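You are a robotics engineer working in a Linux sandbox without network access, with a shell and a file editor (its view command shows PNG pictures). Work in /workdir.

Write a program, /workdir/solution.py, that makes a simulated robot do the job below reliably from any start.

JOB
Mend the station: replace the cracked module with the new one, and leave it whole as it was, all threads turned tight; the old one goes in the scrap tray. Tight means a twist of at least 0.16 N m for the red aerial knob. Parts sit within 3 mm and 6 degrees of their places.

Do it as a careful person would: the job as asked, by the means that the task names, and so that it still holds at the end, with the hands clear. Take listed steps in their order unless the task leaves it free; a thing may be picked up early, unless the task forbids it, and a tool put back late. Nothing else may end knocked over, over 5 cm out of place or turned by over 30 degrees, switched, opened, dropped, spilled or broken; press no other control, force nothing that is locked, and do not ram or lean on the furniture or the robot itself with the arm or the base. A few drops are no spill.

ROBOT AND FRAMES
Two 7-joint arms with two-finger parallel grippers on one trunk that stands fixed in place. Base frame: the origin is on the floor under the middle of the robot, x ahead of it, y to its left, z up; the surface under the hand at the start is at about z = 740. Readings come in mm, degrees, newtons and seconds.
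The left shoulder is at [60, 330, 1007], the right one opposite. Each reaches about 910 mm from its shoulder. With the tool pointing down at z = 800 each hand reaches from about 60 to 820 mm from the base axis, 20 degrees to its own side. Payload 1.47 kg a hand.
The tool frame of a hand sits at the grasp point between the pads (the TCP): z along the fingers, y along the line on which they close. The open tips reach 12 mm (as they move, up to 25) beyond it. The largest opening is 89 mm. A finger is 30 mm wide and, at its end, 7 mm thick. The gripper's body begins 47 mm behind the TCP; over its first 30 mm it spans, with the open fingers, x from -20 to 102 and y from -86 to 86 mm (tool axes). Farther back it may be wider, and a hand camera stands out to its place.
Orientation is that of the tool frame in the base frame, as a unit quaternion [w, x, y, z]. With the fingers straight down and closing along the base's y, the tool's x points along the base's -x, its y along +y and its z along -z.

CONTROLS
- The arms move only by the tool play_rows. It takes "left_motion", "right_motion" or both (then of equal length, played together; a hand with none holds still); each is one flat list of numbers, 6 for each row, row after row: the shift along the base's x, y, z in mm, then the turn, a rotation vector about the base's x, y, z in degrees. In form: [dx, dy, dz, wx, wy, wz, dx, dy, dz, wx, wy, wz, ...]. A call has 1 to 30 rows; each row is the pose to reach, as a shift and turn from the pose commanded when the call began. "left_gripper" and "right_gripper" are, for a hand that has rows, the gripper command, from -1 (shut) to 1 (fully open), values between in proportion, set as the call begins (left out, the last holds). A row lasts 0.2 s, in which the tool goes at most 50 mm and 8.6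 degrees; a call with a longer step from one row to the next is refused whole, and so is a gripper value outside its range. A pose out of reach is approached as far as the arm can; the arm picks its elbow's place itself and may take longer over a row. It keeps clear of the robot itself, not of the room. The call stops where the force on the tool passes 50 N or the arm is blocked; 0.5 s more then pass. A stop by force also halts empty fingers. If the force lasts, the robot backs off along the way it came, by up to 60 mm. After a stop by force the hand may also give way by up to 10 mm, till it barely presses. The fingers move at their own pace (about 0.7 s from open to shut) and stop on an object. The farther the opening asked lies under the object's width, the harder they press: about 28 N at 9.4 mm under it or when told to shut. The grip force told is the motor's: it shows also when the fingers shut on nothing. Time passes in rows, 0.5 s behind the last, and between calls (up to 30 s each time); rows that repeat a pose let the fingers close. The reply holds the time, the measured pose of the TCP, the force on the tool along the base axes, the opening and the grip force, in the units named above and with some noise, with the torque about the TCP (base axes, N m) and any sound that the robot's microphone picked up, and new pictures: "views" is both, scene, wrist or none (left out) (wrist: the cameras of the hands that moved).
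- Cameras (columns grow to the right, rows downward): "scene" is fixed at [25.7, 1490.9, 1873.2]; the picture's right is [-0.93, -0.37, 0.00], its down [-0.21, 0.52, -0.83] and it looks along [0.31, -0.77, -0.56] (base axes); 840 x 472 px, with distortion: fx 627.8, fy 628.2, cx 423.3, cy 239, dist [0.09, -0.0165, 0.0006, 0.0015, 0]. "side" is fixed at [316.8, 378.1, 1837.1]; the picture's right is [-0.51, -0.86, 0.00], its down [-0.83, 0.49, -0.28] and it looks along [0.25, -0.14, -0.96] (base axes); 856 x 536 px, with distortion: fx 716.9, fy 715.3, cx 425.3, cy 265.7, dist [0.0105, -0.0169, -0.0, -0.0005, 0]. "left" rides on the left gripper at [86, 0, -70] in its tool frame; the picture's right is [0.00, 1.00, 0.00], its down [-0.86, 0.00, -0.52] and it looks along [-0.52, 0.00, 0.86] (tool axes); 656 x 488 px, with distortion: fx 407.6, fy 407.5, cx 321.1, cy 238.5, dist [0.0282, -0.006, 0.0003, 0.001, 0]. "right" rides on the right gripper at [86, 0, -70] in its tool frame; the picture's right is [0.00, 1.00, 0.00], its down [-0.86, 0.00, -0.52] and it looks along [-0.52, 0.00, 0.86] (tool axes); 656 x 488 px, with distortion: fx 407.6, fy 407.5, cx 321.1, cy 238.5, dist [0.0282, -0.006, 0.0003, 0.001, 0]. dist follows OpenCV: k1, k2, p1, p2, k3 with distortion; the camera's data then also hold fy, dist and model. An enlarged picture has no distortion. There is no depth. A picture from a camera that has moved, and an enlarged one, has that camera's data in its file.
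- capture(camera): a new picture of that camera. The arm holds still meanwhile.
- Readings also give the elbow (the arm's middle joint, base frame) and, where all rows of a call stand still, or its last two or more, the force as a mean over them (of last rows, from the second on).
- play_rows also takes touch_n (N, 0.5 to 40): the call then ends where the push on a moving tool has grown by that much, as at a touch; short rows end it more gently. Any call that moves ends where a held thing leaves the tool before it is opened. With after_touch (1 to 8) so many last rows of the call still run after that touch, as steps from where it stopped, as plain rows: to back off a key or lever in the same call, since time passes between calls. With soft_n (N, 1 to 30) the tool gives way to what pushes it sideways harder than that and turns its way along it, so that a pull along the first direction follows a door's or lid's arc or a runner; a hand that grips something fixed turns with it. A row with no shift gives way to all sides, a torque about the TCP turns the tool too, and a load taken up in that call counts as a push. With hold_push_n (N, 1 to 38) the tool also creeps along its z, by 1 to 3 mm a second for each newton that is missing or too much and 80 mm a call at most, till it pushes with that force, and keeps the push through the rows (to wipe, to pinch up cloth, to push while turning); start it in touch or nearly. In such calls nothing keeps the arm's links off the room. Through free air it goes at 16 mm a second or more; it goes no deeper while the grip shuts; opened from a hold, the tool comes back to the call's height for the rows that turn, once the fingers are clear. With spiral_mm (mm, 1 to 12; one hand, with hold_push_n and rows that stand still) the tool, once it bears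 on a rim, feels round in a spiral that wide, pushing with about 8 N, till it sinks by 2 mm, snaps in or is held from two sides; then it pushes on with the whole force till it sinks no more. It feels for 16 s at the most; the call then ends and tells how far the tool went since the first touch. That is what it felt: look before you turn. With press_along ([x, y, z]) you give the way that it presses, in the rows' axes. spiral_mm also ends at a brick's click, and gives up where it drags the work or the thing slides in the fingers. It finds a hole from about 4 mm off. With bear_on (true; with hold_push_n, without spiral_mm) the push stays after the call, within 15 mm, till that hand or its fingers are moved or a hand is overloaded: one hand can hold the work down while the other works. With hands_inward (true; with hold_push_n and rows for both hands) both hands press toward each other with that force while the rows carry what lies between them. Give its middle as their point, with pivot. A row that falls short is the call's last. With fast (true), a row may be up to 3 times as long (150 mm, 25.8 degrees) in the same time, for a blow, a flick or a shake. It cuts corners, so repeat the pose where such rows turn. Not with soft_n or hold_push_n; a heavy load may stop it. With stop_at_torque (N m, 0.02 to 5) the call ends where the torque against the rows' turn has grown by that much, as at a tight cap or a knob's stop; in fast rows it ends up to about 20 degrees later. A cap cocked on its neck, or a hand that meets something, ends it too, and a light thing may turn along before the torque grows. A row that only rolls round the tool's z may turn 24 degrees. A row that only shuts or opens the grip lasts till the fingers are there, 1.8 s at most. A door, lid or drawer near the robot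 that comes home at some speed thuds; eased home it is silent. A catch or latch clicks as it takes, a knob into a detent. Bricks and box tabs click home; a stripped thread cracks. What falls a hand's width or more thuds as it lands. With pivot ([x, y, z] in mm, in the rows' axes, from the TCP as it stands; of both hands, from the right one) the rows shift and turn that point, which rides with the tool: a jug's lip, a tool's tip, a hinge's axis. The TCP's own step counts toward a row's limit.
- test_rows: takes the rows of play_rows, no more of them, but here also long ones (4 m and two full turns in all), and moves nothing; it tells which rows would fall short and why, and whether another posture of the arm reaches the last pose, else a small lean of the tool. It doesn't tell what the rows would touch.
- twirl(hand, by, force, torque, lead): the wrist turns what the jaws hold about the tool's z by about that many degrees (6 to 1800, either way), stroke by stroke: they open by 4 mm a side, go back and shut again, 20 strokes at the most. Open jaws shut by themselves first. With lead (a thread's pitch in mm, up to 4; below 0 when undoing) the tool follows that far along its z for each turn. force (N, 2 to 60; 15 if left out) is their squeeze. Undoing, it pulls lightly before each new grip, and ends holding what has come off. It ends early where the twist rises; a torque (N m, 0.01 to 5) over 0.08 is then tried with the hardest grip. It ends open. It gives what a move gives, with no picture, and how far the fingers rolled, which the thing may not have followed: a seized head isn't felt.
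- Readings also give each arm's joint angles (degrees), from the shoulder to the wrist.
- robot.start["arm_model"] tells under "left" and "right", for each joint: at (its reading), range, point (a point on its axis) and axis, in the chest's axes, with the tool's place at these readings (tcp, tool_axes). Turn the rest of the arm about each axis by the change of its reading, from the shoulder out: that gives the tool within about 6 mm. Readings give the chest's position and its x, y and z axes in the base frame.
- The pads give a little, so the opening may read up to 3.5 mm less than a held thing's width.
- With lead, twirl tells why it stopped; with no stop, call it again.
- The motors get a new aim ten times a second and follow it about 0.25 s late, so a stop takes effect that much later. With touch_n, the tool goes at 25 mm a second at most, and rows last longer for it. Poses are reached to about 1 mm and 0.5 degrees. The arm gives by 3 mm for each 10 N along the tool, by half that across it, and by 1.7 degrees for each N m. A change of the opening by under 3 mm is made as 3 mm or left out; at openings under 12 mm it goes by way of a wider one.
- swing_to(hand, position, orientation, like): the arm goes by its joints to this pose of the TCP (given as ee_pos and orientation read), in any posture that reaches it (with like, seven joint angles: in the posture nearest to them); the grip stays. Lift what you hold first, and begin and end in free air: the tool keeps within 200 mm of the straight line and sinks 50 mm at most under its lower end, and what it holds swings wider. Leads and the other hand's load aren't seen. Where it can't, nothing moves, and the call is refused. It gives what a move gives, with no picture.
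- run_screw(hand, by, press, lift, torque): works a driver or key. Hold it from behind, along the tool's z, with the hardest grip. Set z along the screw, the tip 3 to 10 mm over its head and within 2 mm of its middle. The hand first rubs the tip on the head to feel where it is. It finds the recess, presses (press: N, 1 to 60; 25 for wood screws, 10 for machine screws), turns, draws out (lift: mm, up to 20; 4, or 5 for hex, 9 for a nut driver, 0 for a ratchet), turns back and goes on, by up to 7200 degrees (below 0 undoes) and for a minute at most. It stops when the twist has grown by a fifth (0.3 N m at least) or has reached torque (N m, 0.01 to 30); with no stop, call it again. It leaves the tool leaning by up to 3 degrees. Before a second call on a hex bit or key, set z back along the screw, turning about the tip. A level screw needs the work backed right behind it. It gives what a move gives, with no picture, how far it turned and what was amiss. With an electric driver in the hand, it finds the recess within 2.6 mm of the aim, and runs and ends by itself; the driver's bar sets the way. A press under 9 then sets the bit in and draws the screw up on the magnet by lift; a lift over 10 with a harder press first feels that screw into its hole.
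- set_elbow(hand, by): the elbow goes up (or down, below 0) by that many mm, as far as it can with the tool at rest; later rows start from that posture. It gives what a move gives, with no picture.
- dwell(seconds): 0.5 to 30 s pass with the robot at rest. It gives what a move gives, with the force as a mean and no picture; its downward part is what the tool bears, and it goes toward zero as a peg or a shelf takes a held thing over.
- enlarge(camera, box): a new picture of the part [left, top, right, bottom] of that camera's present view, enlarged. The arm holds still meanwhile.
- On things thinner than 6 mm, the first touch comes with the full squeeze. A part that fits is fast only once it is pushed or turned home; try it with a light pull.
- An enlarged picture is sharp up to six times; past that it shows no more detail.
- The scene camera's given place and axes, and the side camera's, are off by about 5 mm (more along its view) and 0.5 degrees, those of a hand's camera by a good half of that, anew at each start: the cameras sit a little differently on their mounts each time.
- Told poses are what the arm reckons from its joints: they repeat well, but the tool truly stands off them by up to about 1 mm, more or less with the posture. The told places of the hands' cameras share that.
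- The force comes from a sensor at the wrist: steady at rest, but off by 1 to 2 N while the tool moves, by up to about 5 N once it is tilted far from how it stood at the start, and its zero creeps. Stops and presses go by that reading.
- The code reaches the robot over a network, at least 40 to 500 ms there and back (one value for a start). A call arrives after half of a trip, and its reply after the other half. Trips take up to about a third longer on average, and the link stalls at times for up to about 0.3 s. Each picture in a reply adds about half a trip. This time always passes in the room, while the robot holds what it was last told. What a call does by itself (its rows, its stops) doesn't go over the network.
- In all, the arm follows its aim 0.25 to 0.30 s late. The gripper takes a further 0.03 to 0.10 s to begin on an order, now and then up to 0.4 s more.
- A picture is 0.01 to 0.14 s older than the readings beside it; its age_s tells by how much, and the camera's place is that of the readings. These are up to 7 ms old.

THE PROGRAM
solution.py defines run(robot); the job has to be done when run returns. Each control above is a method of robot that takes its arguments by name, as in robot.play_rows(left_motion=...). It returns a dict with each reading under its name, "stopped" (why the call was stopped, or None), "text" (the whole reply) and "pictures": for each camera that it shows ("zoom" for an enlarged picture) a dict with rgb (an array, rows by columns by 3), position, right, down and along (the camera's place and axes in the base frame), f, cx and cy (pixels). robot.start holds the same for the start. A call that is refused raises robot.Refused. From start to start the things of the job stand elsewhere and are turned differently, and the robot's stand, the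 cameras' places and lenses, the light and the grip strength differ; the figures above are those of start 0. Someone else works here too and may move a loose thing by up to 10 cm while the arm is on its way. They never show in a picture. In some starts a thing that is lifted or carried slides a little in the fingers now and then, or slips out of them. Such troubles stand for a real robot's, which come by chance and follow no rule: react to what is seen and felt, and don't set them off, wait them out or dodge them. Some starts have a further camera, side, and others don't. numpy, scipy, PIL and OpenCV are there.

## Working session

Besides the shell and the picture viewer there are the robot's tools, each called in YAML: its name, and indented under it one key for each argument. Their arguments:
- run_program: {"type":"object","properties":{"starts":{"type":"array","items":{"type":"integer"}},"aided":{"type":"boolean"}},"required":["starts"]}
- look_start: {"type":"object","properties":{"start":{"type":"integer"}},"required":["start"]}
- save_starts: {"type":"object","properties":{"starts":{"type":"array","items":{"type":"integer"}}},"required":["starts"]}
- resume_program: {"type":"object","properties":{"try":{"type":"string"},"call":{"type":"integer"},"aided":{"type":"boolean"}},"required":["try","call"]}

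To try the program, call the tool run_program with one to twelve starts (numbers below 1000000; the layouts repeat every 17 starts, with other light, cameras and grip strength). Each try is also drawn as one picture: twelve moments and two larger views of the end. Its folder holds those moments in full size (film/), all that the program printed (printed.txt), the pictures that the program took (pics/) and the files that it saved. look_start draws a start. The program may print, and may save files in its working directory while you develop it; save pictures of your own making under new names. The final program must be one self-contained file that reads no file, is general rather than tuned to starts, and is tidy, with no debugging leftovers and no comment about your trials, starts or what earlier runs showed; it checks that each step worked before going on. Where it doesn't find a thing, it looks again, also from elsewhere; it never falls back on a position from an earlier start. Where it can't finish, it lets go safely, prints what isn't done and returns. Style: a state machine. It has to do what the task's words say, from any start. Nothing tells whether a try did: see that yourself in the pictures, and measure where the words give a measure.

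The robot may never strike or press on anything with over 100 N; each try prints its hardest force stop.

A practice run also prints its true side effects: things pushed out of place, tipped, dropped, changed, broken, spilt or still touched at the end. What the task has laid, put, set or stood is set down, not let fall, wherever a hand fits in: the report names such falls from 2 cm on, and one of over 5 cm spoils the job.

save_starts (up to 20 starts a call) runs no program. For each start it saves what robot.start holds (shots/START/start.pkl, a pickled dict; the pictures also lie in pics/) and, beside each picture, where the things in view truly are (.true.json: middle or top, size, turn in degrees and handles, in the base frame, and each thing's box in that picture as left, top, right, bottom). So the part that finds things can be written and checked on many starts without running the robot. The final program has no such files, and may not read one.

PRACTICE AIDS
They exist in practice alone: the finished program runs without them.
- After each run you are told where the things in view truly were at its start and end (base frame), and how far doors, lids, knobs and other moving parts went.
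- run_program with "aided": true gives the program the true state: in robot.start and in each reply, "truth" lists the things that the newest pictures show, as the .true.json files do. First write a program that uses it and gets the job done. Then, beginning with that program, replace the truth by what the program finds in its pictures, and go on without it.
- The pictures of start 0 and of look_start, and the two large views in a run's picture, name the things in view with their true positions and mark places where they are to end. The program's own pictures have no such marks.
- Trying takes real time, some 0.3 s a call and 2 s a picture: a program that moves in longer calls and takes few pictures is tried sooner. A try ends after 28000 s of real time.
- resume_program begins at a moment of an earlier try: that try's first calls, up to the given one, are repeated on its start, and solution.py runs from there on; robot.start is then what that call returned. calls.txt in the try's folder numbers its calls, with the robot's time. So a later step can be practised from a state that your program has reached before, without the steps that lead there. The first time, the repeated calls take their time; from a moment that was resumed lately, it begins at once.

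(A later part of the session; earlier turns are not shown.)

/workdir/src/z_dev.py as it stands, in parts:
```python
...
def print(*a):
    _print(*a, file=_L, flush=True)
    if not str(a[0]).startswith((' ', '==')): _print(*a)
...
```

```bash
cd /workdir && cut -c1-250 runs/016_start0/log.txt | sed 's/  */ /g'
```

```text
== survey t=0 call 0
 view 1 (call 0)
 view 2 (call 0)
 #1 7 swing right [14.8, -14.3, -0.5, 110.0, -0.2, 84.3, -135.1] [39.3, -336.0, 1304.0] None
 #2 8 swing right [3.6, -38.9, -0.3, 101.0, -0.3, 117.8, -135.0] [-82.9, -339.0, 1268.0] None
== measure_station t=8 call 2
 #3 11 l n10 [183.8, -205.4, -144.7, 0.0, 0.0, -51.3] -> [ 621.4 267.6 1036.9] h-51 j7 148/135 sl87 w88.9 P[-0.5 -0.4 -0.3] T-0.01 
 view 3 (call 4)
 fit v3 stand(6) q0.62 p0.5 at [616.84 266.31 748.17] yaw 0.0 lean 0.3 moved [-0.03 -0.69 0.17] [-0.28 -0.04 0. ] TRUE d=[ 1.78 -5.24 0.66] yaw 93.0 tilt 0
 fit v3 habitat ring(1) q0.56 p0.8 at [616.57 266.85 846.16] yaw -2.5 lean 0.3 moved [-0.2 0.06 0. ] [-0. -0. -2.48] TRUE d=[ 1.57 -5.08 -0.59] yaw 0.5 tilt 0
 fit v3 solar array(1) q0.36 p0.0 at [616.85 266.94 902.16] yaw 5.1 lean 0.3 moved [ 0.11 -0.13 0. ] [ 0. -0. 5.07] TRUE d=[ 1.83 -5.01 0.16] yaw -81.9 tilt 0
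 fit v3 stand(7) q0.60 p0.3 at [616.76 266.25 748.17] yaw 0.0 lean 0.3 moved [-0.08 -0.06 0. ] [ 0. 0. -0.] TRUE d=[ 1.7 -5.3 0.67] yaw 93.0 tilt 0
 #5 16 l n3 [-4.6, -1.4, -23.9, -0.0, -0.1, -0.3] -> [ 616.5 266.8 1013.8] h-52 j7 147/135 sl102 w88.9 P[0.7 0.2 0.3] T0.0 
 view 4 (call 6)
 fit v4 stand(6) q0.69 p0.5 at [616.62 266.34 748.13] yaw 0.0 lean 0.2 moved [ 0.86 -0.91 -0.03] [-0.2 -0. 0. ] TRUE d=[ 1.61 -5.33 0.63] yaw 93.0 tilt 0
 fit v4 habitat ring(1) q0.69 p0.8 at [616.61 266.69 846.13] yaw -2.6 lean 0.2 moved [0. 0. 0.] [ 0. 0. -0.11] TRUE d=[ 1.61 -5.26 -0.62] yaw 0.4 tilt 0
 fit v4 solar array(1) q0.37 p0.0 at [616.61 266.89 902.13] yaw 5.4 lean 0.2 moved [0. 0. 0.] [-0. -0. 0.31] TRUE d=[ 1.6 -5.07 0.13] yaw -81.6 tilt 0
 fit v4 stand(7) q0.60 p0.4 at [616.66 266.04 748.09] yaw 0.0 lean 0.4 moved [ 0.05 -0.3 -0.04] [-0.15 -0.01 -0. ] TRUE d=[ 1.64 -5.38 0.59] yaw 93.0 tilt 0
 #7 23 l n14 [0.3, -0.6, -0.8, -0.1, -0.0, -89.7] -> [ 616.9 265.5 1013. ] h-141 j7 65/45 sl102 w88.9 P[-0.1 0.4 0.1] T0.0 
 view 5 (call 8)
 fit v5 stand(6) q0.72 p0.5 at [611.96 269.32 748.11] yaw -0.0 lean 0.2 moved [-1.8 0.07 -0.06] [-0.15 0.09 -0. ] TRUE d=[-2.89 -2.44 0.61] yaw 93.0 tilt 0
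 fit v5 habitat ring(1) q0.67 p0.9 at [612.04 269.58 846.11] yaw -2.4 lean 0.2 moved [-0.07 0.01 0. ] [ 0. -0. 0.17] TRUE d=[-2.94 -2.39 -0.64] yaw 0.6 tilt 0
 fit v5 solar array(1) q0.35 p0.0 at [612.2 269.71 902.11] yaw 5.1 lean 0.2 moved [0. 0. 0.] [ 0. 0. -0.29] TRUE d=[-2.78 -2.26 0.11] yaw -81.9 tilt 0
 fit v5 stand(7) q0.60 p0.4 at [611.84 269.33 748.1 ] yaw -0.0 lean 0.2 moved [-0.12 0.01 -0. ] [ 0.01 0.06 -0. ] TRUE d=[-2.93 -2.44 0.6 ] yaw 93.0 tilt 0
 #9 31 l n15 [-0.1, 0.7, 0.0, 0.2, -0.2, -90.1] -> [ 616.8 266.5 1013. ] h129 j7 -18/-45 sl102 w88.9 P[-0.3 -0.3 -0.1] T0.0 
 view 6 (call 10)
 fit v6 stand(6) q0.69 p0.5 at [615.09 274.17 748.2 ] yaw -0.0 lean 0.2 moved [-5.17 7.25 0.03] [ 0.16 -0.01 -0. ] TRUE d=[0.07 1.91 0.7 ] yaw 93.0 tilt 0
 fit v6 habitat ring(1) q0.65 p0.9 at [615.07 273.89 846.2 ] yaw -2.6 lean 0.2 moved [0. 0. 0.] [ 0. -0. -0.13] TRUE d=[ 0.07 1.85 -0.55] yaw 0.4 tilt 0
 fit v6 solar array(1) q0.35 p0.0 at [615.17 273.67 902.2 ] yaw -1.2 lean 0.2 moved [ 0.11 -0.06 0. ] [-0. -0. -6.27] TRUE d=[0.17 1.64 0.2 ] yaw -88.2 tilt 0
 fit v6 stand(7) q0.60 p0.3 at [615.06 274.16 748.19] yaw -0.0 lean 0.2 moved [-0.03 -0.01 -0.01] [-0.01 0.01 0. ] TRUE d=[0.06 1.91 0.69] yaw 93.0 tilt 0
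 #11 39 l n15 [-0.0, -0.3, 0.0, 0.0, -0.1, -90.1] -> [ 617.3 266.8 1012.5] h39 j7 -102/-135 sl103 w88.9 P[ 0.4 0.2 -0.1] T0.01 
 view 7 (call 12)
 fit v7 stand(6) q0.67 p0.5 at [619.85 271.35 748.48] yaw 0.0 lean 0.2 moved [0.09 1.11 0.31] [ 0.03 -0.23 0. ] TRUE d=[ 4.48 -0.7 0.97] yaw 93.0 tilt 0
 fit v7 habitat ring(1) q0.67 p0.8 at [619.51 271.28 846.47] yaw -2.8 lean 0.2 moved [ 0.06 -0.02 0. ] [-0. -0. -0.27] TRUE d=[ 4.46 -0.73 -0.28] yaw 0.2 tilt 0
 fit v7 solar array(1) q0.35 p0.0 at [619.24 271.27 902.47] yaw -0.9 lean 0.2 moved [0. 0. 0.] [ 0. -0. 0.28] TRUE d=[ 4.2 -0.73 0.47] yaw -87.9 tilt 0
 fit v7 stand(7) q0.60 p0.4 at [619.9 271.24 748.44] yaw 0.0 lean 0.2 moved [ 0.05 -0.11 -0.04] [-0.05 -0.02 -0. ] TRUE d=[ 4.5 -0.73 0.93] yaw 93.0 tilt 0
 CAL [ 1.17 -2.17 -1.44] [0.18 0.1 0.04] [615.82 270.44 748. ]
 fit v4 habitat ring(1) q0.66 p0.8 at [615.82 270.44 846. ] yaw -2.6 lean 0.0 moved [0. 0. 0.] [0. 0. 0.19] TRUE d=[ 0.82 -1.56 -0.75] yaw 0.4 tilt 0
 fit v4 solar array(1) q0.36 p0.0 at [615.82 270.44 902. ] yaw -0.9 lean 0.0 moved [0. 0. 0.] [0. 0. 0.02] TRUE d=[ 0.82 -1.56 -0. ] yaw -87.9 tilt 0
 fit v5 habitat ring(1) q0.66 p0.9 at [615.8 270.45 846. ] yaw -2.6 lean 0.0 moved [-0.02 0.01 0. ] [0. 0. 0.21] TRUE d=[ 0.8 -1.55 -0.75] yaw 0.4 tilt 0
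 fit v5 solar array(1) q0.41 p0.0 at [615.82 270.56 902. ] yaw 1.0 lean 0.0 moved [0.01 0.12 0. ] [0. 0. 1.87] TRUE d=[ 0.82 -1.44 -0. ] yaw -86.0 tilt 0
 fit v6 habitat ring(1) q0.63 p0.9 at [615.9 270.47 846. ] yaw -2.5 lean 0.0 moved [0.08 0.03 0. ] [0. 0. 0.33] TRUE d=[ 0.9 -1.53 -0.75] yaw 0.5 tilt 0
 fit v6 solar array(1) q0.34 p0.0 at [615.83 270.44 902. ] yaw -1.9 lean 0.0 moved [ 0.01 -0. 0. ] [ 0. 0. -1.01] TRUE d=[ 0.83 -1.56 -0. ] yaw -88.9 tilt 0
 fit v7 habitat ring(1) q0.67 p0.8 at [615.82 270.44 846. ] yaw -3.0 lean 0.0 moved [0. 0. 0.] [ 0. 0. -0.14] TRUE d=[ 0.82 -1.56 -0.75] yaw 0.0 tilt 0
 fit v7 solar array(1) q0.34 p0.0 at [615.88 270.77 902. ] yaw -6.2 lean 0.0 moved [0.06 0.33 0. ] [ 0. 0. -5.33] TRUE d=[ 0.88 -1.23 -0. ] yaw 86.8 tilt 0
== find_part new module t=39 call 12
 #13 52 l n10 [-150.0, -146.2, -114.5, 0.1, 0.0, -20.7] -> [466.8 119.6 898.5] h18 j7 -92/-135 sl244 w88.9 P[0. 0.2 0.2] T0.01 
 view 8 (call 14)
 fit v8 new module(1) q0.71 p1.0 at [461.24 124.44 748.75] yaw -0.0 lean 0.1 moved [-6.01 3.82 0.75] [-0.01 -0.1 -0. ] TRUE d=[ 0.2 -1.56 0.75] yaw 102.0 tilt 0
== find_part scrap tray t=52 call 14
 #15 57 l n11 [97.5, -150.8, -0.5, -0.0, 0.2, -8.6] -> [564.5 -30.3 897.8] h9 j7 -105/-135 sl87 w88.9 P[ 0.2 -0.1 -0.6] T0.0 
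 view 9 (call 16)
 fit v9 scrap tray(1) q0.85 p1.0 at [571.07 -29.87 746.49] yaw 89.6 lean 3.0 moved [ 6.77 1.31 -1.51] [-1.41 2.61 -0.44] TRUE d=[ 2.66 -1.55 -1.52] yaw -1.4 tilt 0
== unscrew aerial knob t=57 call 16
 #17 61 l n12 [51.3, 300.7, 106.2, 0.2, -0.2, 24.6] -> [ 615.9 269.8 1004.4] h34 j7 -108/-140 sl107 w88.9 P[-0.3 -0.2 0.7] T0.0 
 view 10 (call 18)
 fit v10 stand(7) q0.59 p0.4 at [615.91 270.7 748. ] yaw 0.0 lean 0.0 moved [0.09 0.26 0. ] [0. 0. 0.] TRUE d=[ 0.91 -1.3 0.5 ] yaw 93.0 tilt 0
 #19 65 l n1 [-0.1, 0.6, -7.4, -0.1, -0.0, 0.2] -> [615.3 270.1 996.9] h34 j7 -107/-140 sl112 w47.9 P[-0.2 -0.1 -0.3] T0.0 
 #20 68 l n10 [0.5, 0.3, -47.9, -0.1, 0.1, -0.3] {'touch_n': 5} -> [616. 270.8 948.6] h34 j7 -106/-140 sl130 w47.9 P[0. 0.2 0.5] T0.0 
 #21 69 l n2 [0.0, 0.0, 0.0, 0.0, 0.0, 0.0] -> [616. 270.8 948.8] h34 j7 -106/-140 sl131 w39.9 P[0. 0.1 0.3] T-0.01 
 #22 70 l n2 [0.0, 0.0, 0.2, 0.0, 0.0, -44.1] -> [616.4 270.6 948.7] h-11 j7 -148/175 sl130 w39.9 P[-0.2 0. 0.1] T0.01 
 #23 72 l n2 [0.0, 0.0, 0.0, 0.0, 0.0, 0.0] -> [616.3 270.9 948.7] h-11 j7 -148/175 sl131 w27.6 P[0.3 1.6 0.4] T-0.01 
 #24 76 l n13 [0.0, 0.0, 1.2, 0.0, 0.0, 298.1] -> [614.9 269.7 949.6] h-72 j7 129/114 sl131 w27.6 P[-1.3 -1.8 -3. ] T-0.01 
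 #25 77 l n3 [0.0, 0.0, 1.0, 0.0, 0.0, 0.0] -> [615. 270.2 949.7] h-72 j7 128/114 sl131 w27.6 P[-1.3 -2.1 -4.5] T-0.01 
 #26 78 l n3 [0.0, 0.0, -0.1, 0.0, 0.0, 0.0] -> [615.1 270.2 949.7] h-72 j7 128/114 sl131 w27.6 P[-1.4 -1.8 -4.5] T0.0 
 #27 81 l n2 [0.0, 0.0, 0.0, 0.0, 0.0, 0.0] -> [614.9 269.5 949.5] h-72 j7 128/114 sl131 w39.5 P[0.2 0.1 0. ] T0.01 
 #28 84 l n13 [0.0, 0.0, 0.7, 0.0, 0.0, -278.5] -> [615.9 270.7 952.1] h9 j7 -130/-165 sl129 w39.5 P[0.1 0.1 0. ] T0.0 
 #29 86 l n2 [0.0, 0.0, 0.0, 0.0, 0.0, 0.0] -> [615.9 271.2 952. ] h9 j7 -129/-165 sl129 w27.3 P[-0.2 1.5 0. ] T0.0 
 #30 89 l n13 [0.0, 0.0, 1.2, 0.0, 0.0, 279.3] -> [615.2 269.7 952.9] h-71 j7 129/115 sl129 w27.3 P[-2.4 -1.3 0. ] T-0.01 
 #31 90 l n3 [0.0, 0.0, 1.0, 0.0, 0.0, 0.0] -> [615.1 269.7 952.9] h-71 j7 129/115 sl130 w27.3 P[-1.8 -1.7 -0.8] T0.03 
 #32 92 l n3 [0.0, 0.0, 1.0, 0.0, 0.0, 0.0] -> [615. 270. 953.] h-71 j7 129/115 sl130 w27.3 P[-1.2 -2. -2.9] T-0.01 
 #33 93 l n3 [0.0, 0.0, -0.1, 0.0, 0.0, 0.0] -> [615. 270. 953.] h-71 j7 129/115 sl130 w27.3 P[-1.4 -2.1 -2.8] T-0.02 
 #34 96 l n2 [0.0, 0.0, 0.0, 0.0, 0.0, 0.0] -> [614.9 269.8 952.9] h-71 j7 129/115 sl130 w39.2 P[0.3 0. 0. ] T0.0 
 #35 99 l n13 [0.0, 0.0, -1.7, 0.0, 0.0, -279.1] -> [616.6 270.8 953. ] h9 j7 -129/-165 sl128 w39.2 P[ 0.2 -0.4 0.3] T0.01 
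 #36 101 l n2 [0.0, 0.0, 0.0, 0.0, 0.0, 0.0] -> [616.7 271.1 952.9] h9 j7 -129/-165 sl128 w28.0 P[-0.5 1.7 -0.2] T0.0 
 #37 104 l n13 [0.0, 0.0, 1.2, 0.0, 0.0, 279.2] -> [615.4 269. 953.9] h-71 j7 129/115 sl129 w27.6 P[-2.2 -1.6 -1.4] T-0.02 
 #38 106 l n3 [0.0, 0.0, 1.0, 0.0, 0.0, 0.0] -> [615.3 269.6 954.1] h-71 j7 129/115 sl129 w27.6 P[-1.6 -1.6 -3.5] T0.0 
 #39 107 l n3 [0.0, 0.0, -0.2, 0.0, 0.0, 0.0] -> [615.4 269.8 954.1] h-72 j7 129/115 sl129 w27.6 P[-2.1 -2.2 -2.3] T-0.01 
 #40 109 l n2 [0.0, 0.0, 0.0, 0.0, 0.0, 0.0] -> [616.1 271.3 955.1] h-71 j7 129/115 sl128 w39.9 P[ 0.2 0.4 -0.2] T0.0 
 #41 112 l n13 [0.0, 0.0, -2.8, 0.0, 0.0, -278.8] -> [616.4 271. 952. ] h10 j7 -129/-164 sl129 w39.9 P[ 0.1 0.6 -0.2] T0.0 
 #42 114 l n2 [0.0, 0.0, 0.0, 0.0, 0.0, 0.0] -> [616.2 271.5 952.9] h10 j7 -129/-164 sl129 w28.0 P[-0.7 0.4 -0.1] T-0.01 
 #43 117 l n13 [0.0, 0.0, 1.2, 0.0, 0.0, 278.7] -> [615.6 269.1 953.7] h-71 j7 129/115 sl127 w28.0 P[-2.6 -1.8 -0.1] T-0.02 
 #44 119 l n3 [0.0, 0.0, 1.0, 0.0, 0.0, 0.0] -> [615.4 269.2 953.6] h-71 j7 129/115 sl128 w28.0 P[-2.2 -2. -2. ] T-0.01 
 #45 120 l n3 [0.0, 0.0, 1.0, 0.0, 0.0, 0.0] -> [615.6 270. 953.9] h-72 j7 129/114 sl128 w28.0 P[-1.5 -2.6 -4.7] T-0.02 
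 #46 122 l n3 [0.0, 0.0, -0.2, 0.0, 0.0, 0.0] -> [615.9 270.5 954. ] h-72 j7 129/114 sl128 w28.0 P[-1.5 -2.3 -5.2] T-0.01 
 #47 123 l n2 [0.0, 0.0, 0.0, 0.0, 0.0, 0.0] -> [615.4 270.9 953.8] h-72 j7 129/114 sl128 w39.9 P[-0.1 0. 0.1] T0.0 
 #48 127 l n13 [0.0, 0.0, -0.4, 0.0, 0.0, -278.9] -> [616. 271.3 954.8] h9 j7 -129/-165 sl128 w39.9 P[ 0.2 0.5 -0.2] T-0.01 
 #49 128 l n2 [0.0, 0.0, 0.0, 0.0, 0.0, 0.0] -> [615.9 271.5 955.2] h10 j7 -129/-165 sl128 w27.3 P[-0.7 1.6 0.3] T-0.01 
 #50 132 l n13 [0.0, 0.0, 1.2, 0.0, 0.0, 279.0] -> [615.2 269.3 956.5] h-72 j7 129/115 sl127 w27.3 P[-2.3 -1.4 0.1] T-0.01 
 #51 133 l n3 [0.0, 0.0, 1.0, 0.0, 0.0, 0.0] -> [615.2 269.4 956.5] h-72 j7 129/115 sl128 w27.3 P[-2.1 -2. -1.4] T-0.01 
 #52 135 l n3 [0.0, 0.0, 1.0, 0.0, 0.0, 0.0] -> [615.3 269.9 956.5] h-72 j7 129/115 sl127 w27.3 P[-1.9 -2.2 -4.2] T0.0 
 #53 136 l n3 [0.0, 0.0, 0.0, 0.0, 0.0, 0.0] -> [615.2 269.8 956.5] h-72 j7 129/114 sl127 w27.3 P[-1.9 -2.5 -4.4] T0.01 
 #54 138 l n2 [0.0, 0.0, 0.0, 0.0, 0.0, 0.0] -> [615.3 269.6 956.8] h-72 j7 129/115 sl127 w39.5 P[-0.1 -0.6 0. ] T0.01 
 #55 142 l n13 [0.0, 0.0, -2.3, 0.0, 0.0, -279.1] -> [615.7 270.2 956.3] h9 j7 -129/-165 sl127 w39.5 P[-0.7 -1.3 0.4] T0.0 
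 #56 143 l n2 [0.0, 0.0, 0.0, 0.0, 0.0, 0.0] -> [616.1 271.3 955.7] h9 j7 -129/-165 sl127 w27.6 P[ 0.3 2.6 -0.3] T0.01 
 #57 147 l n13 [0.0, 0.0, 1.2, 0.0, 0.0, 279.3] -> [614.9 268.6 956.5] h-71 j7 130/115 sl128 w27.6 P[-1.5 -1.7 -1.1] T-0.01 
 #58 148 l n3 [0.0, 0.0, 1.0, 0.0, 0.0, 0.0] -> [615.3 268.6 956.6] h-71 j7 130/115 sl127 w27.6 P[-1.9 -1.2 -0.9] T0.02 
 #59 150 l n3 [0.0, 0.0, 1.0, 0.0, 0.0, 0.0] -> [615.2 269.6 956.8] h-71 j7 129/115 sl127 w27.6 P[-0.8 -1.6 -3.9] T0.0 
 #60 151 l n3 [0.0, 0.0, -0.3, 0.0, 0.0, 0.0] -> [615.4 270.1 957. ] h-71 j7 129/115 sl127 w27.6 P[-1.3 -1.5 -4.1] T0.01 
 #61 153 l n2 [0.0, 0.0, 0.0, 0.0, 0.0, 0.0] -> [615.3 269.2 956.8] h-71 j7 130/115 sl127 w39.5 P[ 0.5 0.5 -0.6] T0.01 
 #62 157 l n13 [0.0, 0.0, -1.3, 0.0, 0.0, -279.5] -> [616.3 271.2 958. ] h9 j7 -129/-165 sl127 w39.5 P[ 0.2 0.7 -0.1] T-0.01 
 #63 158 l n2 [0.0, 0.0, 0.0, 0.0, 0.0, 0.0] -> [616.2 271.5 957.9] h9 j7 -130/-165 sl127 w28.0 P[0.2 1.3 0.3] T0.0 
 #64 162 l n13 [0.0, 0.0, 1.2, 0.0, 0.0, 279.5] -> [616.4 268. 958.7] h-71 j7 129/115 sl125 w28.0 P[ 0.5 -3.1 -0.7] T-0.03 
 #65 163 l n3 [0.0, 0.0, 1.0, 0.0, 0.0, 0.0] -> [616.3 268.5 958.8] h-71 j7 129/115 sl126 w28.0 P[ 1.1 -2.6 -2.1] T0.01 
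 #66 165 l n3 [0.0, 0.0, -0.1, 0.0, 0.0, 0.0] -> [616.2 268.5 959. ] h-71 j7 129/115 sl126 w28.0 P[ 0.9 -2.5 -1.8] T0.02 
 #67 166 l n2 [0.0, 0.0, 0.0, 0.0, 0.0, 0.0] -> [616.4 271. 959.9] h-71 j7 129/115 sl126 w39.9 P[ 0.2 -0.1 -0.2] T0.0 
 #68 170 l n13 [0.0, 0.0, -3.3, 0.0, 0.0, -278.9] -> [616.5 270.5 956.4] h10 j7 -129/-164 sl127 w39.9 P[ 0.1 -0.3 -0.1] T0.0 
 #69 171 l n2 [0.0, 0.0, 0.0, 0.0, 0.0, 0.0] -> [616.6 269.3 956.9] h10 j7 -129/-164 sl127 w27.6 P[ 1.2 -2.3 -0.3] T0.0 
 #70 175 l n13 [0.0, 0.0, 1.2, 0.0, 0.0, 278.7] -> [616.2 268.9 957.8] h-71 j7 130/115 sl125 w27.6 P[-0.1 -2.9 -0.3] T-0.01 
 #71 176 l n3 [0.0, 0.0, 1.0, 0.0, 0.0, 0.0] -> [616.1 269.3 958.8] h-71 j7 129/115 sl126 w27.6 P[-0.3 -3. -0.2] T-0.01 
 #72 178 l n3 [0.0, 0.0, 1.0, 0.0, 0.0, 0.0] -> [616.4 269.2 960.2] h-71 j7 129/115 sl125 w27.6 P[-0.7 -2.1 0.2] T0.0 
 #73 179 l n3 [0.0, 0.0, 1.0, 0.0, 0.0, 0.0] -> [616.1 270.1 960.8] h-72 j7 129/115 sl125 w27.6 P[ 0.5 -1.9 0.4] T0.0 
 #74 180 l n3 [0.0, 0.0, 1.0, 0.0, 0.0, 0.0] -> [616. 270.9 961.8] h-72 j7 129/114 sl124 w27.6 P[ 0. 0.1 -0.7] T0.0 
 #75 182 l n1 [0.0, 0.0, 8.0, 0.0, 0.0, 0.0] -> [616.1 270.9 969. ] h-72 j7 129/114 sl121 w27.6 P[ 0. 0.1 -0.7] T0.0 
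== park aerial knob t=182 call 75
 #76 185 l n11 [53.9, 174.1, -143.0, -0.0, -0.3, -0.0] -> [669.3 444.4 826.5] h-72 j7 117/98 sl101 w27.6 P[ 0.2 0.4 -0.8] T0.01 
 view 11 (call 77)
 fit v11 aerial knob(1) q0.75 p1.0 at [669.81 445.01 797.89] yaw -71.6 lean 2.6 moved [0.31 0.62 1.62] [0.57 2.32 0.01] TRUE d=[ 1.16 -1.64 -0.63] yaw -66.6 tilt 0
 #78 187 l n1 [-0.4, 1.1, -16.9, -2.3, -1.2, 0.0] -> [669.5 445.9 809.4] h-72 j7 115/97 sl106 w27.6 P[ 0.2 -0.2 0.1] T0.0 
 #79 189 l n6 [-0.6, -0.4, -27.8, 0.3, -0.1, 0.0] {'touch_n': 3} -> [668.6 445.5 781.9] h-71 j7 117/97 sl110 w27.6 P[-0.4 0. 0.4] T0.0 
 #80 191 l n6 [0.3, 0.0, -20.3, 0.0, 0.4, -0.1] {'touch_n': 4.0} -> [668.8 446. 776.5] h-71 j7 117/97 sl110 w27.6 P[-0.4 -0.1 0.5] T0.0 stopped in row 4 (left hand): the force on the tool changed by as much as was asked; the c 
 #81 192 l n1 [-0.1, -0.0, 0.0, 0.1, 0.3, -0.1] -> [668.8 445.8 776.3] h-72 j7 117/97 sl107 w27.6 P[-0.4 0.1 0.3] T0.0 
 #82 193 l n4 [-0.1, 0.2, -14.7, -0.1, -0.5, -0.1] {'touch_n': 4.0} -> [669.2 445.2 776.3] h-72 j7 117/97 sl106 w27.6 P[-0.2 -0.1 0.6] T0.0 stopped in row 2 (left hand): the force on the tool changed by as much as was asked; the c 
 #83 194 l n1 [-0.0, -0.0, 0.0, -0.1, -0.5, -0.1] -> [669.1 445.5 776.5] h-72 j7 117/97 sl109 w27.6 P[-0.2 -0.2 0.4] T-0.01 
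 #84 195 l n4 [0.1, -0.3, -14.9, 0.1, 0.1, -0.1] {'touch_n': 4.0} -> [669. 445.3 776.3] h-72 j7 116/97 sl109 w27.6 P[ 0. -0.1 0.6] T0.0 stopped in row 2 (left hand): the force on the tool changed by as much as was asked; the c 
 #85 196 l n1 [0.0, -0.0, 0.0, 0.1, 0.1, -0.1] -> [669.1 445.4 776.3] h-72 j7 116/97 sl109 w27.6 P[-0.3 -0.1 0.6] T0.0 
 #86 198 l n4 [-0.1, -0.1, -14.7, 0.1, 0.1, -0.1] {'touch_n': 4.0} -> [669.2 445.5 776.3] h-72 j7 116/97 sl109 w27.6 P[0.1 0. 0.7] T-0.01 stopped in row 3 (left hand): the force on the tool changed by as much as was asked; the c 
 #87 199 l n1 [0.0, 0.0, 0.0, -0.0, 0.1, -0.1] -> [669.2 445.2 776.3] h-72 j7 116/97 sl109 w27.6 P[-0.1 -0.1 0.6] T-0.01 
 #88 200 l n4 [0.0, 0.3, -14.7, -0.4, -0.0, 0.4] {'touch_n': 4.0} -> [669.2 445.6 776.3] h-72 j7 116/96 sl109 w27.6 P[-0.3 0. 0.8] T-0.01 stopped in row 2 (left hand): the force on the tool changed by as much as was asked; the c 
 #89 201 l n1 [-0.0, 0.0, 0.0, -0.4, -0.0, 0.4] -> [669. 445.7 776.3] h-71 j7 116/97 sl109 w27.6 P[-0.3 0.1 0.8] T0.0 
 #90 202 l n4 [0.2, -0.1, -14.7, 0.0, 0.2, -0.1] {'touch_n': 4.0} -> [669.1 445.5 776.3] h-71 j7 116/97 sl109 w27.6 P[-0.1 -0.1 0.7] T-0.01 stopped in row 3 (left hand): the force on the tool changed by as much as was asked; the c 
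 #91 204 l n1 [-0.0, -0.0, 0.0, 0.0, 0.2, -0.1] -> [669.2 445.4 776.3] h-72 j7 116/97 sl107 w27.6 P[-0.4 -0.1 0.6] T0.0 
 #92 205 l n4 [-0.1, 0.1, -14.7, 0.3, -0.2, -0.1] {'touch_n': 4.0} -> [669.1 445.4 776.3] h-72 j7 116/97 sl106 w27.6 P[-0.6 0.1 0.7] T0.0 stopped in row 2 (left hand): the force on the tool changed by as much as was asked; the c 
 #93 206 l n1 [-0.1, 0.0, 0.0, 0.2, -0.5, -0.1] -> [668.9 445.5 776.3] h-72 j7 116/97 sl109 w27.6 P[-0.3 -0.2 0.8] T0.0 
 #94 207 l n4 [0.1, -0.1, -14.7, 0.1, 0.1, -0.1] {'touch_n': 4.0} -> [669. 445.4 776.3] h-72 j7 116/97 sl109 w27.6 P[-0.2 -0.2 0.9] T0.0 stopped in row 2 (left hand): the force on the tool changed by as much as was asked; the c 
 #95 208 l n1 [-0.0, -0.0, 0.0, 0.1, 0.1, -0.1] -> [669. 445.4 776.3] h-72 j7 116/97 sl109 w27.6 P[-0.3 -0.4 0.9] T0.01 
 #96 210 l n2 [0.0, 0.0, 0.0, 0.0, 0.0, 0.0] -> [669. 445.4 776.3] h-72 j7 116/97 sl109 w43.8 P[-0.5 -0.2 0.6] T0.0 
 #97 211 l n3 [0.0, 0.0, 55.0, 0.0, 0.0, 0.0] -> [668.3 444.9 830.9] h-72 j7 114/97 sl105 w43.8 P[0. 0. 0.3] T-0.01 
== take_off solar array t=211 call 97
 #98 216 l n20 [-52.5, -174.5, 174.1, 2.7, -1.1, -109.9] -> [ 616.5 270.4 1005.2] h178 j7 25/4 sl108 w88.9 P[0.1 0. 0.4] T-0.01 
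 #99 217 l n1 [-0.7, 0.0, -21.2, 0.2, 0.3, 0.3] -> [615.6 271.2 983.8] h179 j7 27/5 sl115 w88.9 P[-0.2 0. 0.5] T0.0 
 view 12 (call 100)
 fit v12 stand(6) q0.51 p0.1 at [616.47 268.23 748. ] yaw 0.0 lean 0.0 moved [ 0.65 -2.21 0. ] [0. 0. 0.] TRUE d=[ 0.47 -0.77 0.5 ] yaw 89.0 tilt 0
 #101 220 l n1 [0.9, -3.0, -19.8, -0.1, -0.3, -0.3] -> [616. 267.9 964. ] h178 j7 27/5 sl124 w50.0 P[-0.1 0.1 0.3] T0.0 
 #102 222 l n8 [0.5, 0.3, -35.0, 0.2, -0.0, 0.2] {'touch_n': 5} -> [617.4 267.9 931.1] h178 j7 28/5 sl135 w50.0 P[-0.4 0.2 4.4] T0.01 
 #103 225 l n2 [0.0, 0.0, 0.0, 0.0, 0.0, 0.0] -> [617.8 268.4 933.1] h179 j7 28/5 sl135 w30.1 P[0.1 1. 2.7] T0.01 
 #104 228 l n10 [0.0, 0.0, 39.0, 0.0, 0.0, 0.0] {'touch_n': 4.0} -> [616.8 268. 968.5] h178 j7 27/5 sl123 w30.1 P[ 0.8 -0.4 -4.9] T0.0 
== park solar array t=228 call 104
 #105 231 l n14 [-20.5, 311.9, -138.4, 0.1, -0.1, -0.0] -> [596.6 579.6 829.2] h179 j7 2/-26 sl130 w30.1 P[ 0.6 -0.2 -4.6] T0.0 
 view 13 (call 106)
 fit v13 solar array(1) q0.43 p0.0 at [595.43 579.11 798.66] yaw -0.9 lean 0.4 moved [ 0.24 0.7 -0.56] [ 0.09 0.31 -0.2 ] TRUE d=[ 1.4 -0.94 0.66] yaw 88.1 tilt 1
Setback in park: the solar array has shifted in the fingers
== recover solar array t=231 call 106
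ABORT
END robot time 231.4 real 321.50611090660095 calls 106
```

```bash
cd /workdir && cat > solution.py <<'EOF'
def run(robot):
    print(robot.start['text'][-900:])
EOF
```

```text
(no output)
```

resume_program:
  try: "016_start0"
  call: 24
  aided: true

```text
start 0: the program ran to its end; ended at 76 s after 0 calls; force stops 0; side effects: st knob is still touched; picture: runs/017_start0/film.png
truly, at the start (base frame, mm): station stand middle [615.0, 272.0, 840.0], turned -93.0 degrees; engine module middle [615.0, 272.0, 795.0], turned -93.0 degrees; new module middle [461.0, 126.0, 768.0], turned -102.0 degrees; habitat ring middle [615.0, 272.0, 860.0], turned -93.0 degrees; crew module middle [615.0, 272.0, 889.0], turned -93.0 degrees; solar array middle [615.0, 272.0, 912.0], turned -93.0 degrees; red aerial knob middle [615.0, 272.0, 938.0], turned -93.0 degrees; cracked module middle [615.0, 272.0, 826.0], turned -93.0 degrees; scrap tray top [569.0, -28.0, 752.0], turned -89.0 degrees
truly, at the end (base frame, mm): station stand middle [615.0, 271.0, 841.0], turned -92.0 degrees; engine module middle [615.0, 271.0, 795.0], turned -92.0 degrees; new module middle [461.0, 126.0, 768.0], turned -102.0 degrees; habitat ring middle [615.0, 271.0, 860.0], turned -92.0 degrees; crew module middle [615.0, 271.0, 889.0], turned -92.0 degrees; solar array middle [615.0, 271.0, 912.0], turned -92.0 degrees; red aerial knob middle [615.0, 271.0, 939.0], turned -154.0 degrees; cracked module middle [615.0, 271.0, 826.0], turned -92.0 degrees; scrap tray top [569.0, -28.0, 752.0], turned -89.0 degrees; station board middle [602.0, 262.0, 744.0], turned -89.0 degrees; station leaflet middle [885.0, 329.0, 873.0], turned -89.0 degrees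; scrap tray middle [569.0, -28.0, 761.0], turned -89.0 degrees
t: 75.6
left_ee_pos: [615.0, 269.6, 949.7]
left_orientation: [-0.001, 0.59, 0.808, -0.001]
left_wrist_force: [-1.6, -1.9, -3.0]
left_ft_torque: [0.02, -0.01, -0.01]
left_width: 27.6
left_gripper_force: 27.5
left_joint angles: [-37.1, 26.4, 52.5, 96.3, -22.2, 68.5, 128.6]
left_elbow: [212.0, 392.8, 1254.9]
right_ee_pos: [260.0, -319.8, 1250.0]
right_orientation: [0.002, 0.361, 0.933, 0.0]
right_wrist_force: [0.0, 0.4, -0.2]
right_ft_torque: [-0.05, 0.01, 0.01]
right_width: 88.9
right_gripper_force: 0.0
right_joint angles: [3.5, -38.9, -0.2, 101.0, -0.2, 117.7, -134.4]
right_elbow: [-83.0, -339.2, 1267.9]
left joints allow a turn about the tool's z of: [330.0, -50.0]
chest position: [-0.1, -0.0, 1007.1]
chest axes: [[1.0, 0.0, 0.0001], [0.0, 1.0, 0.0], [-0.0001, 0.0, 1.0]]
```

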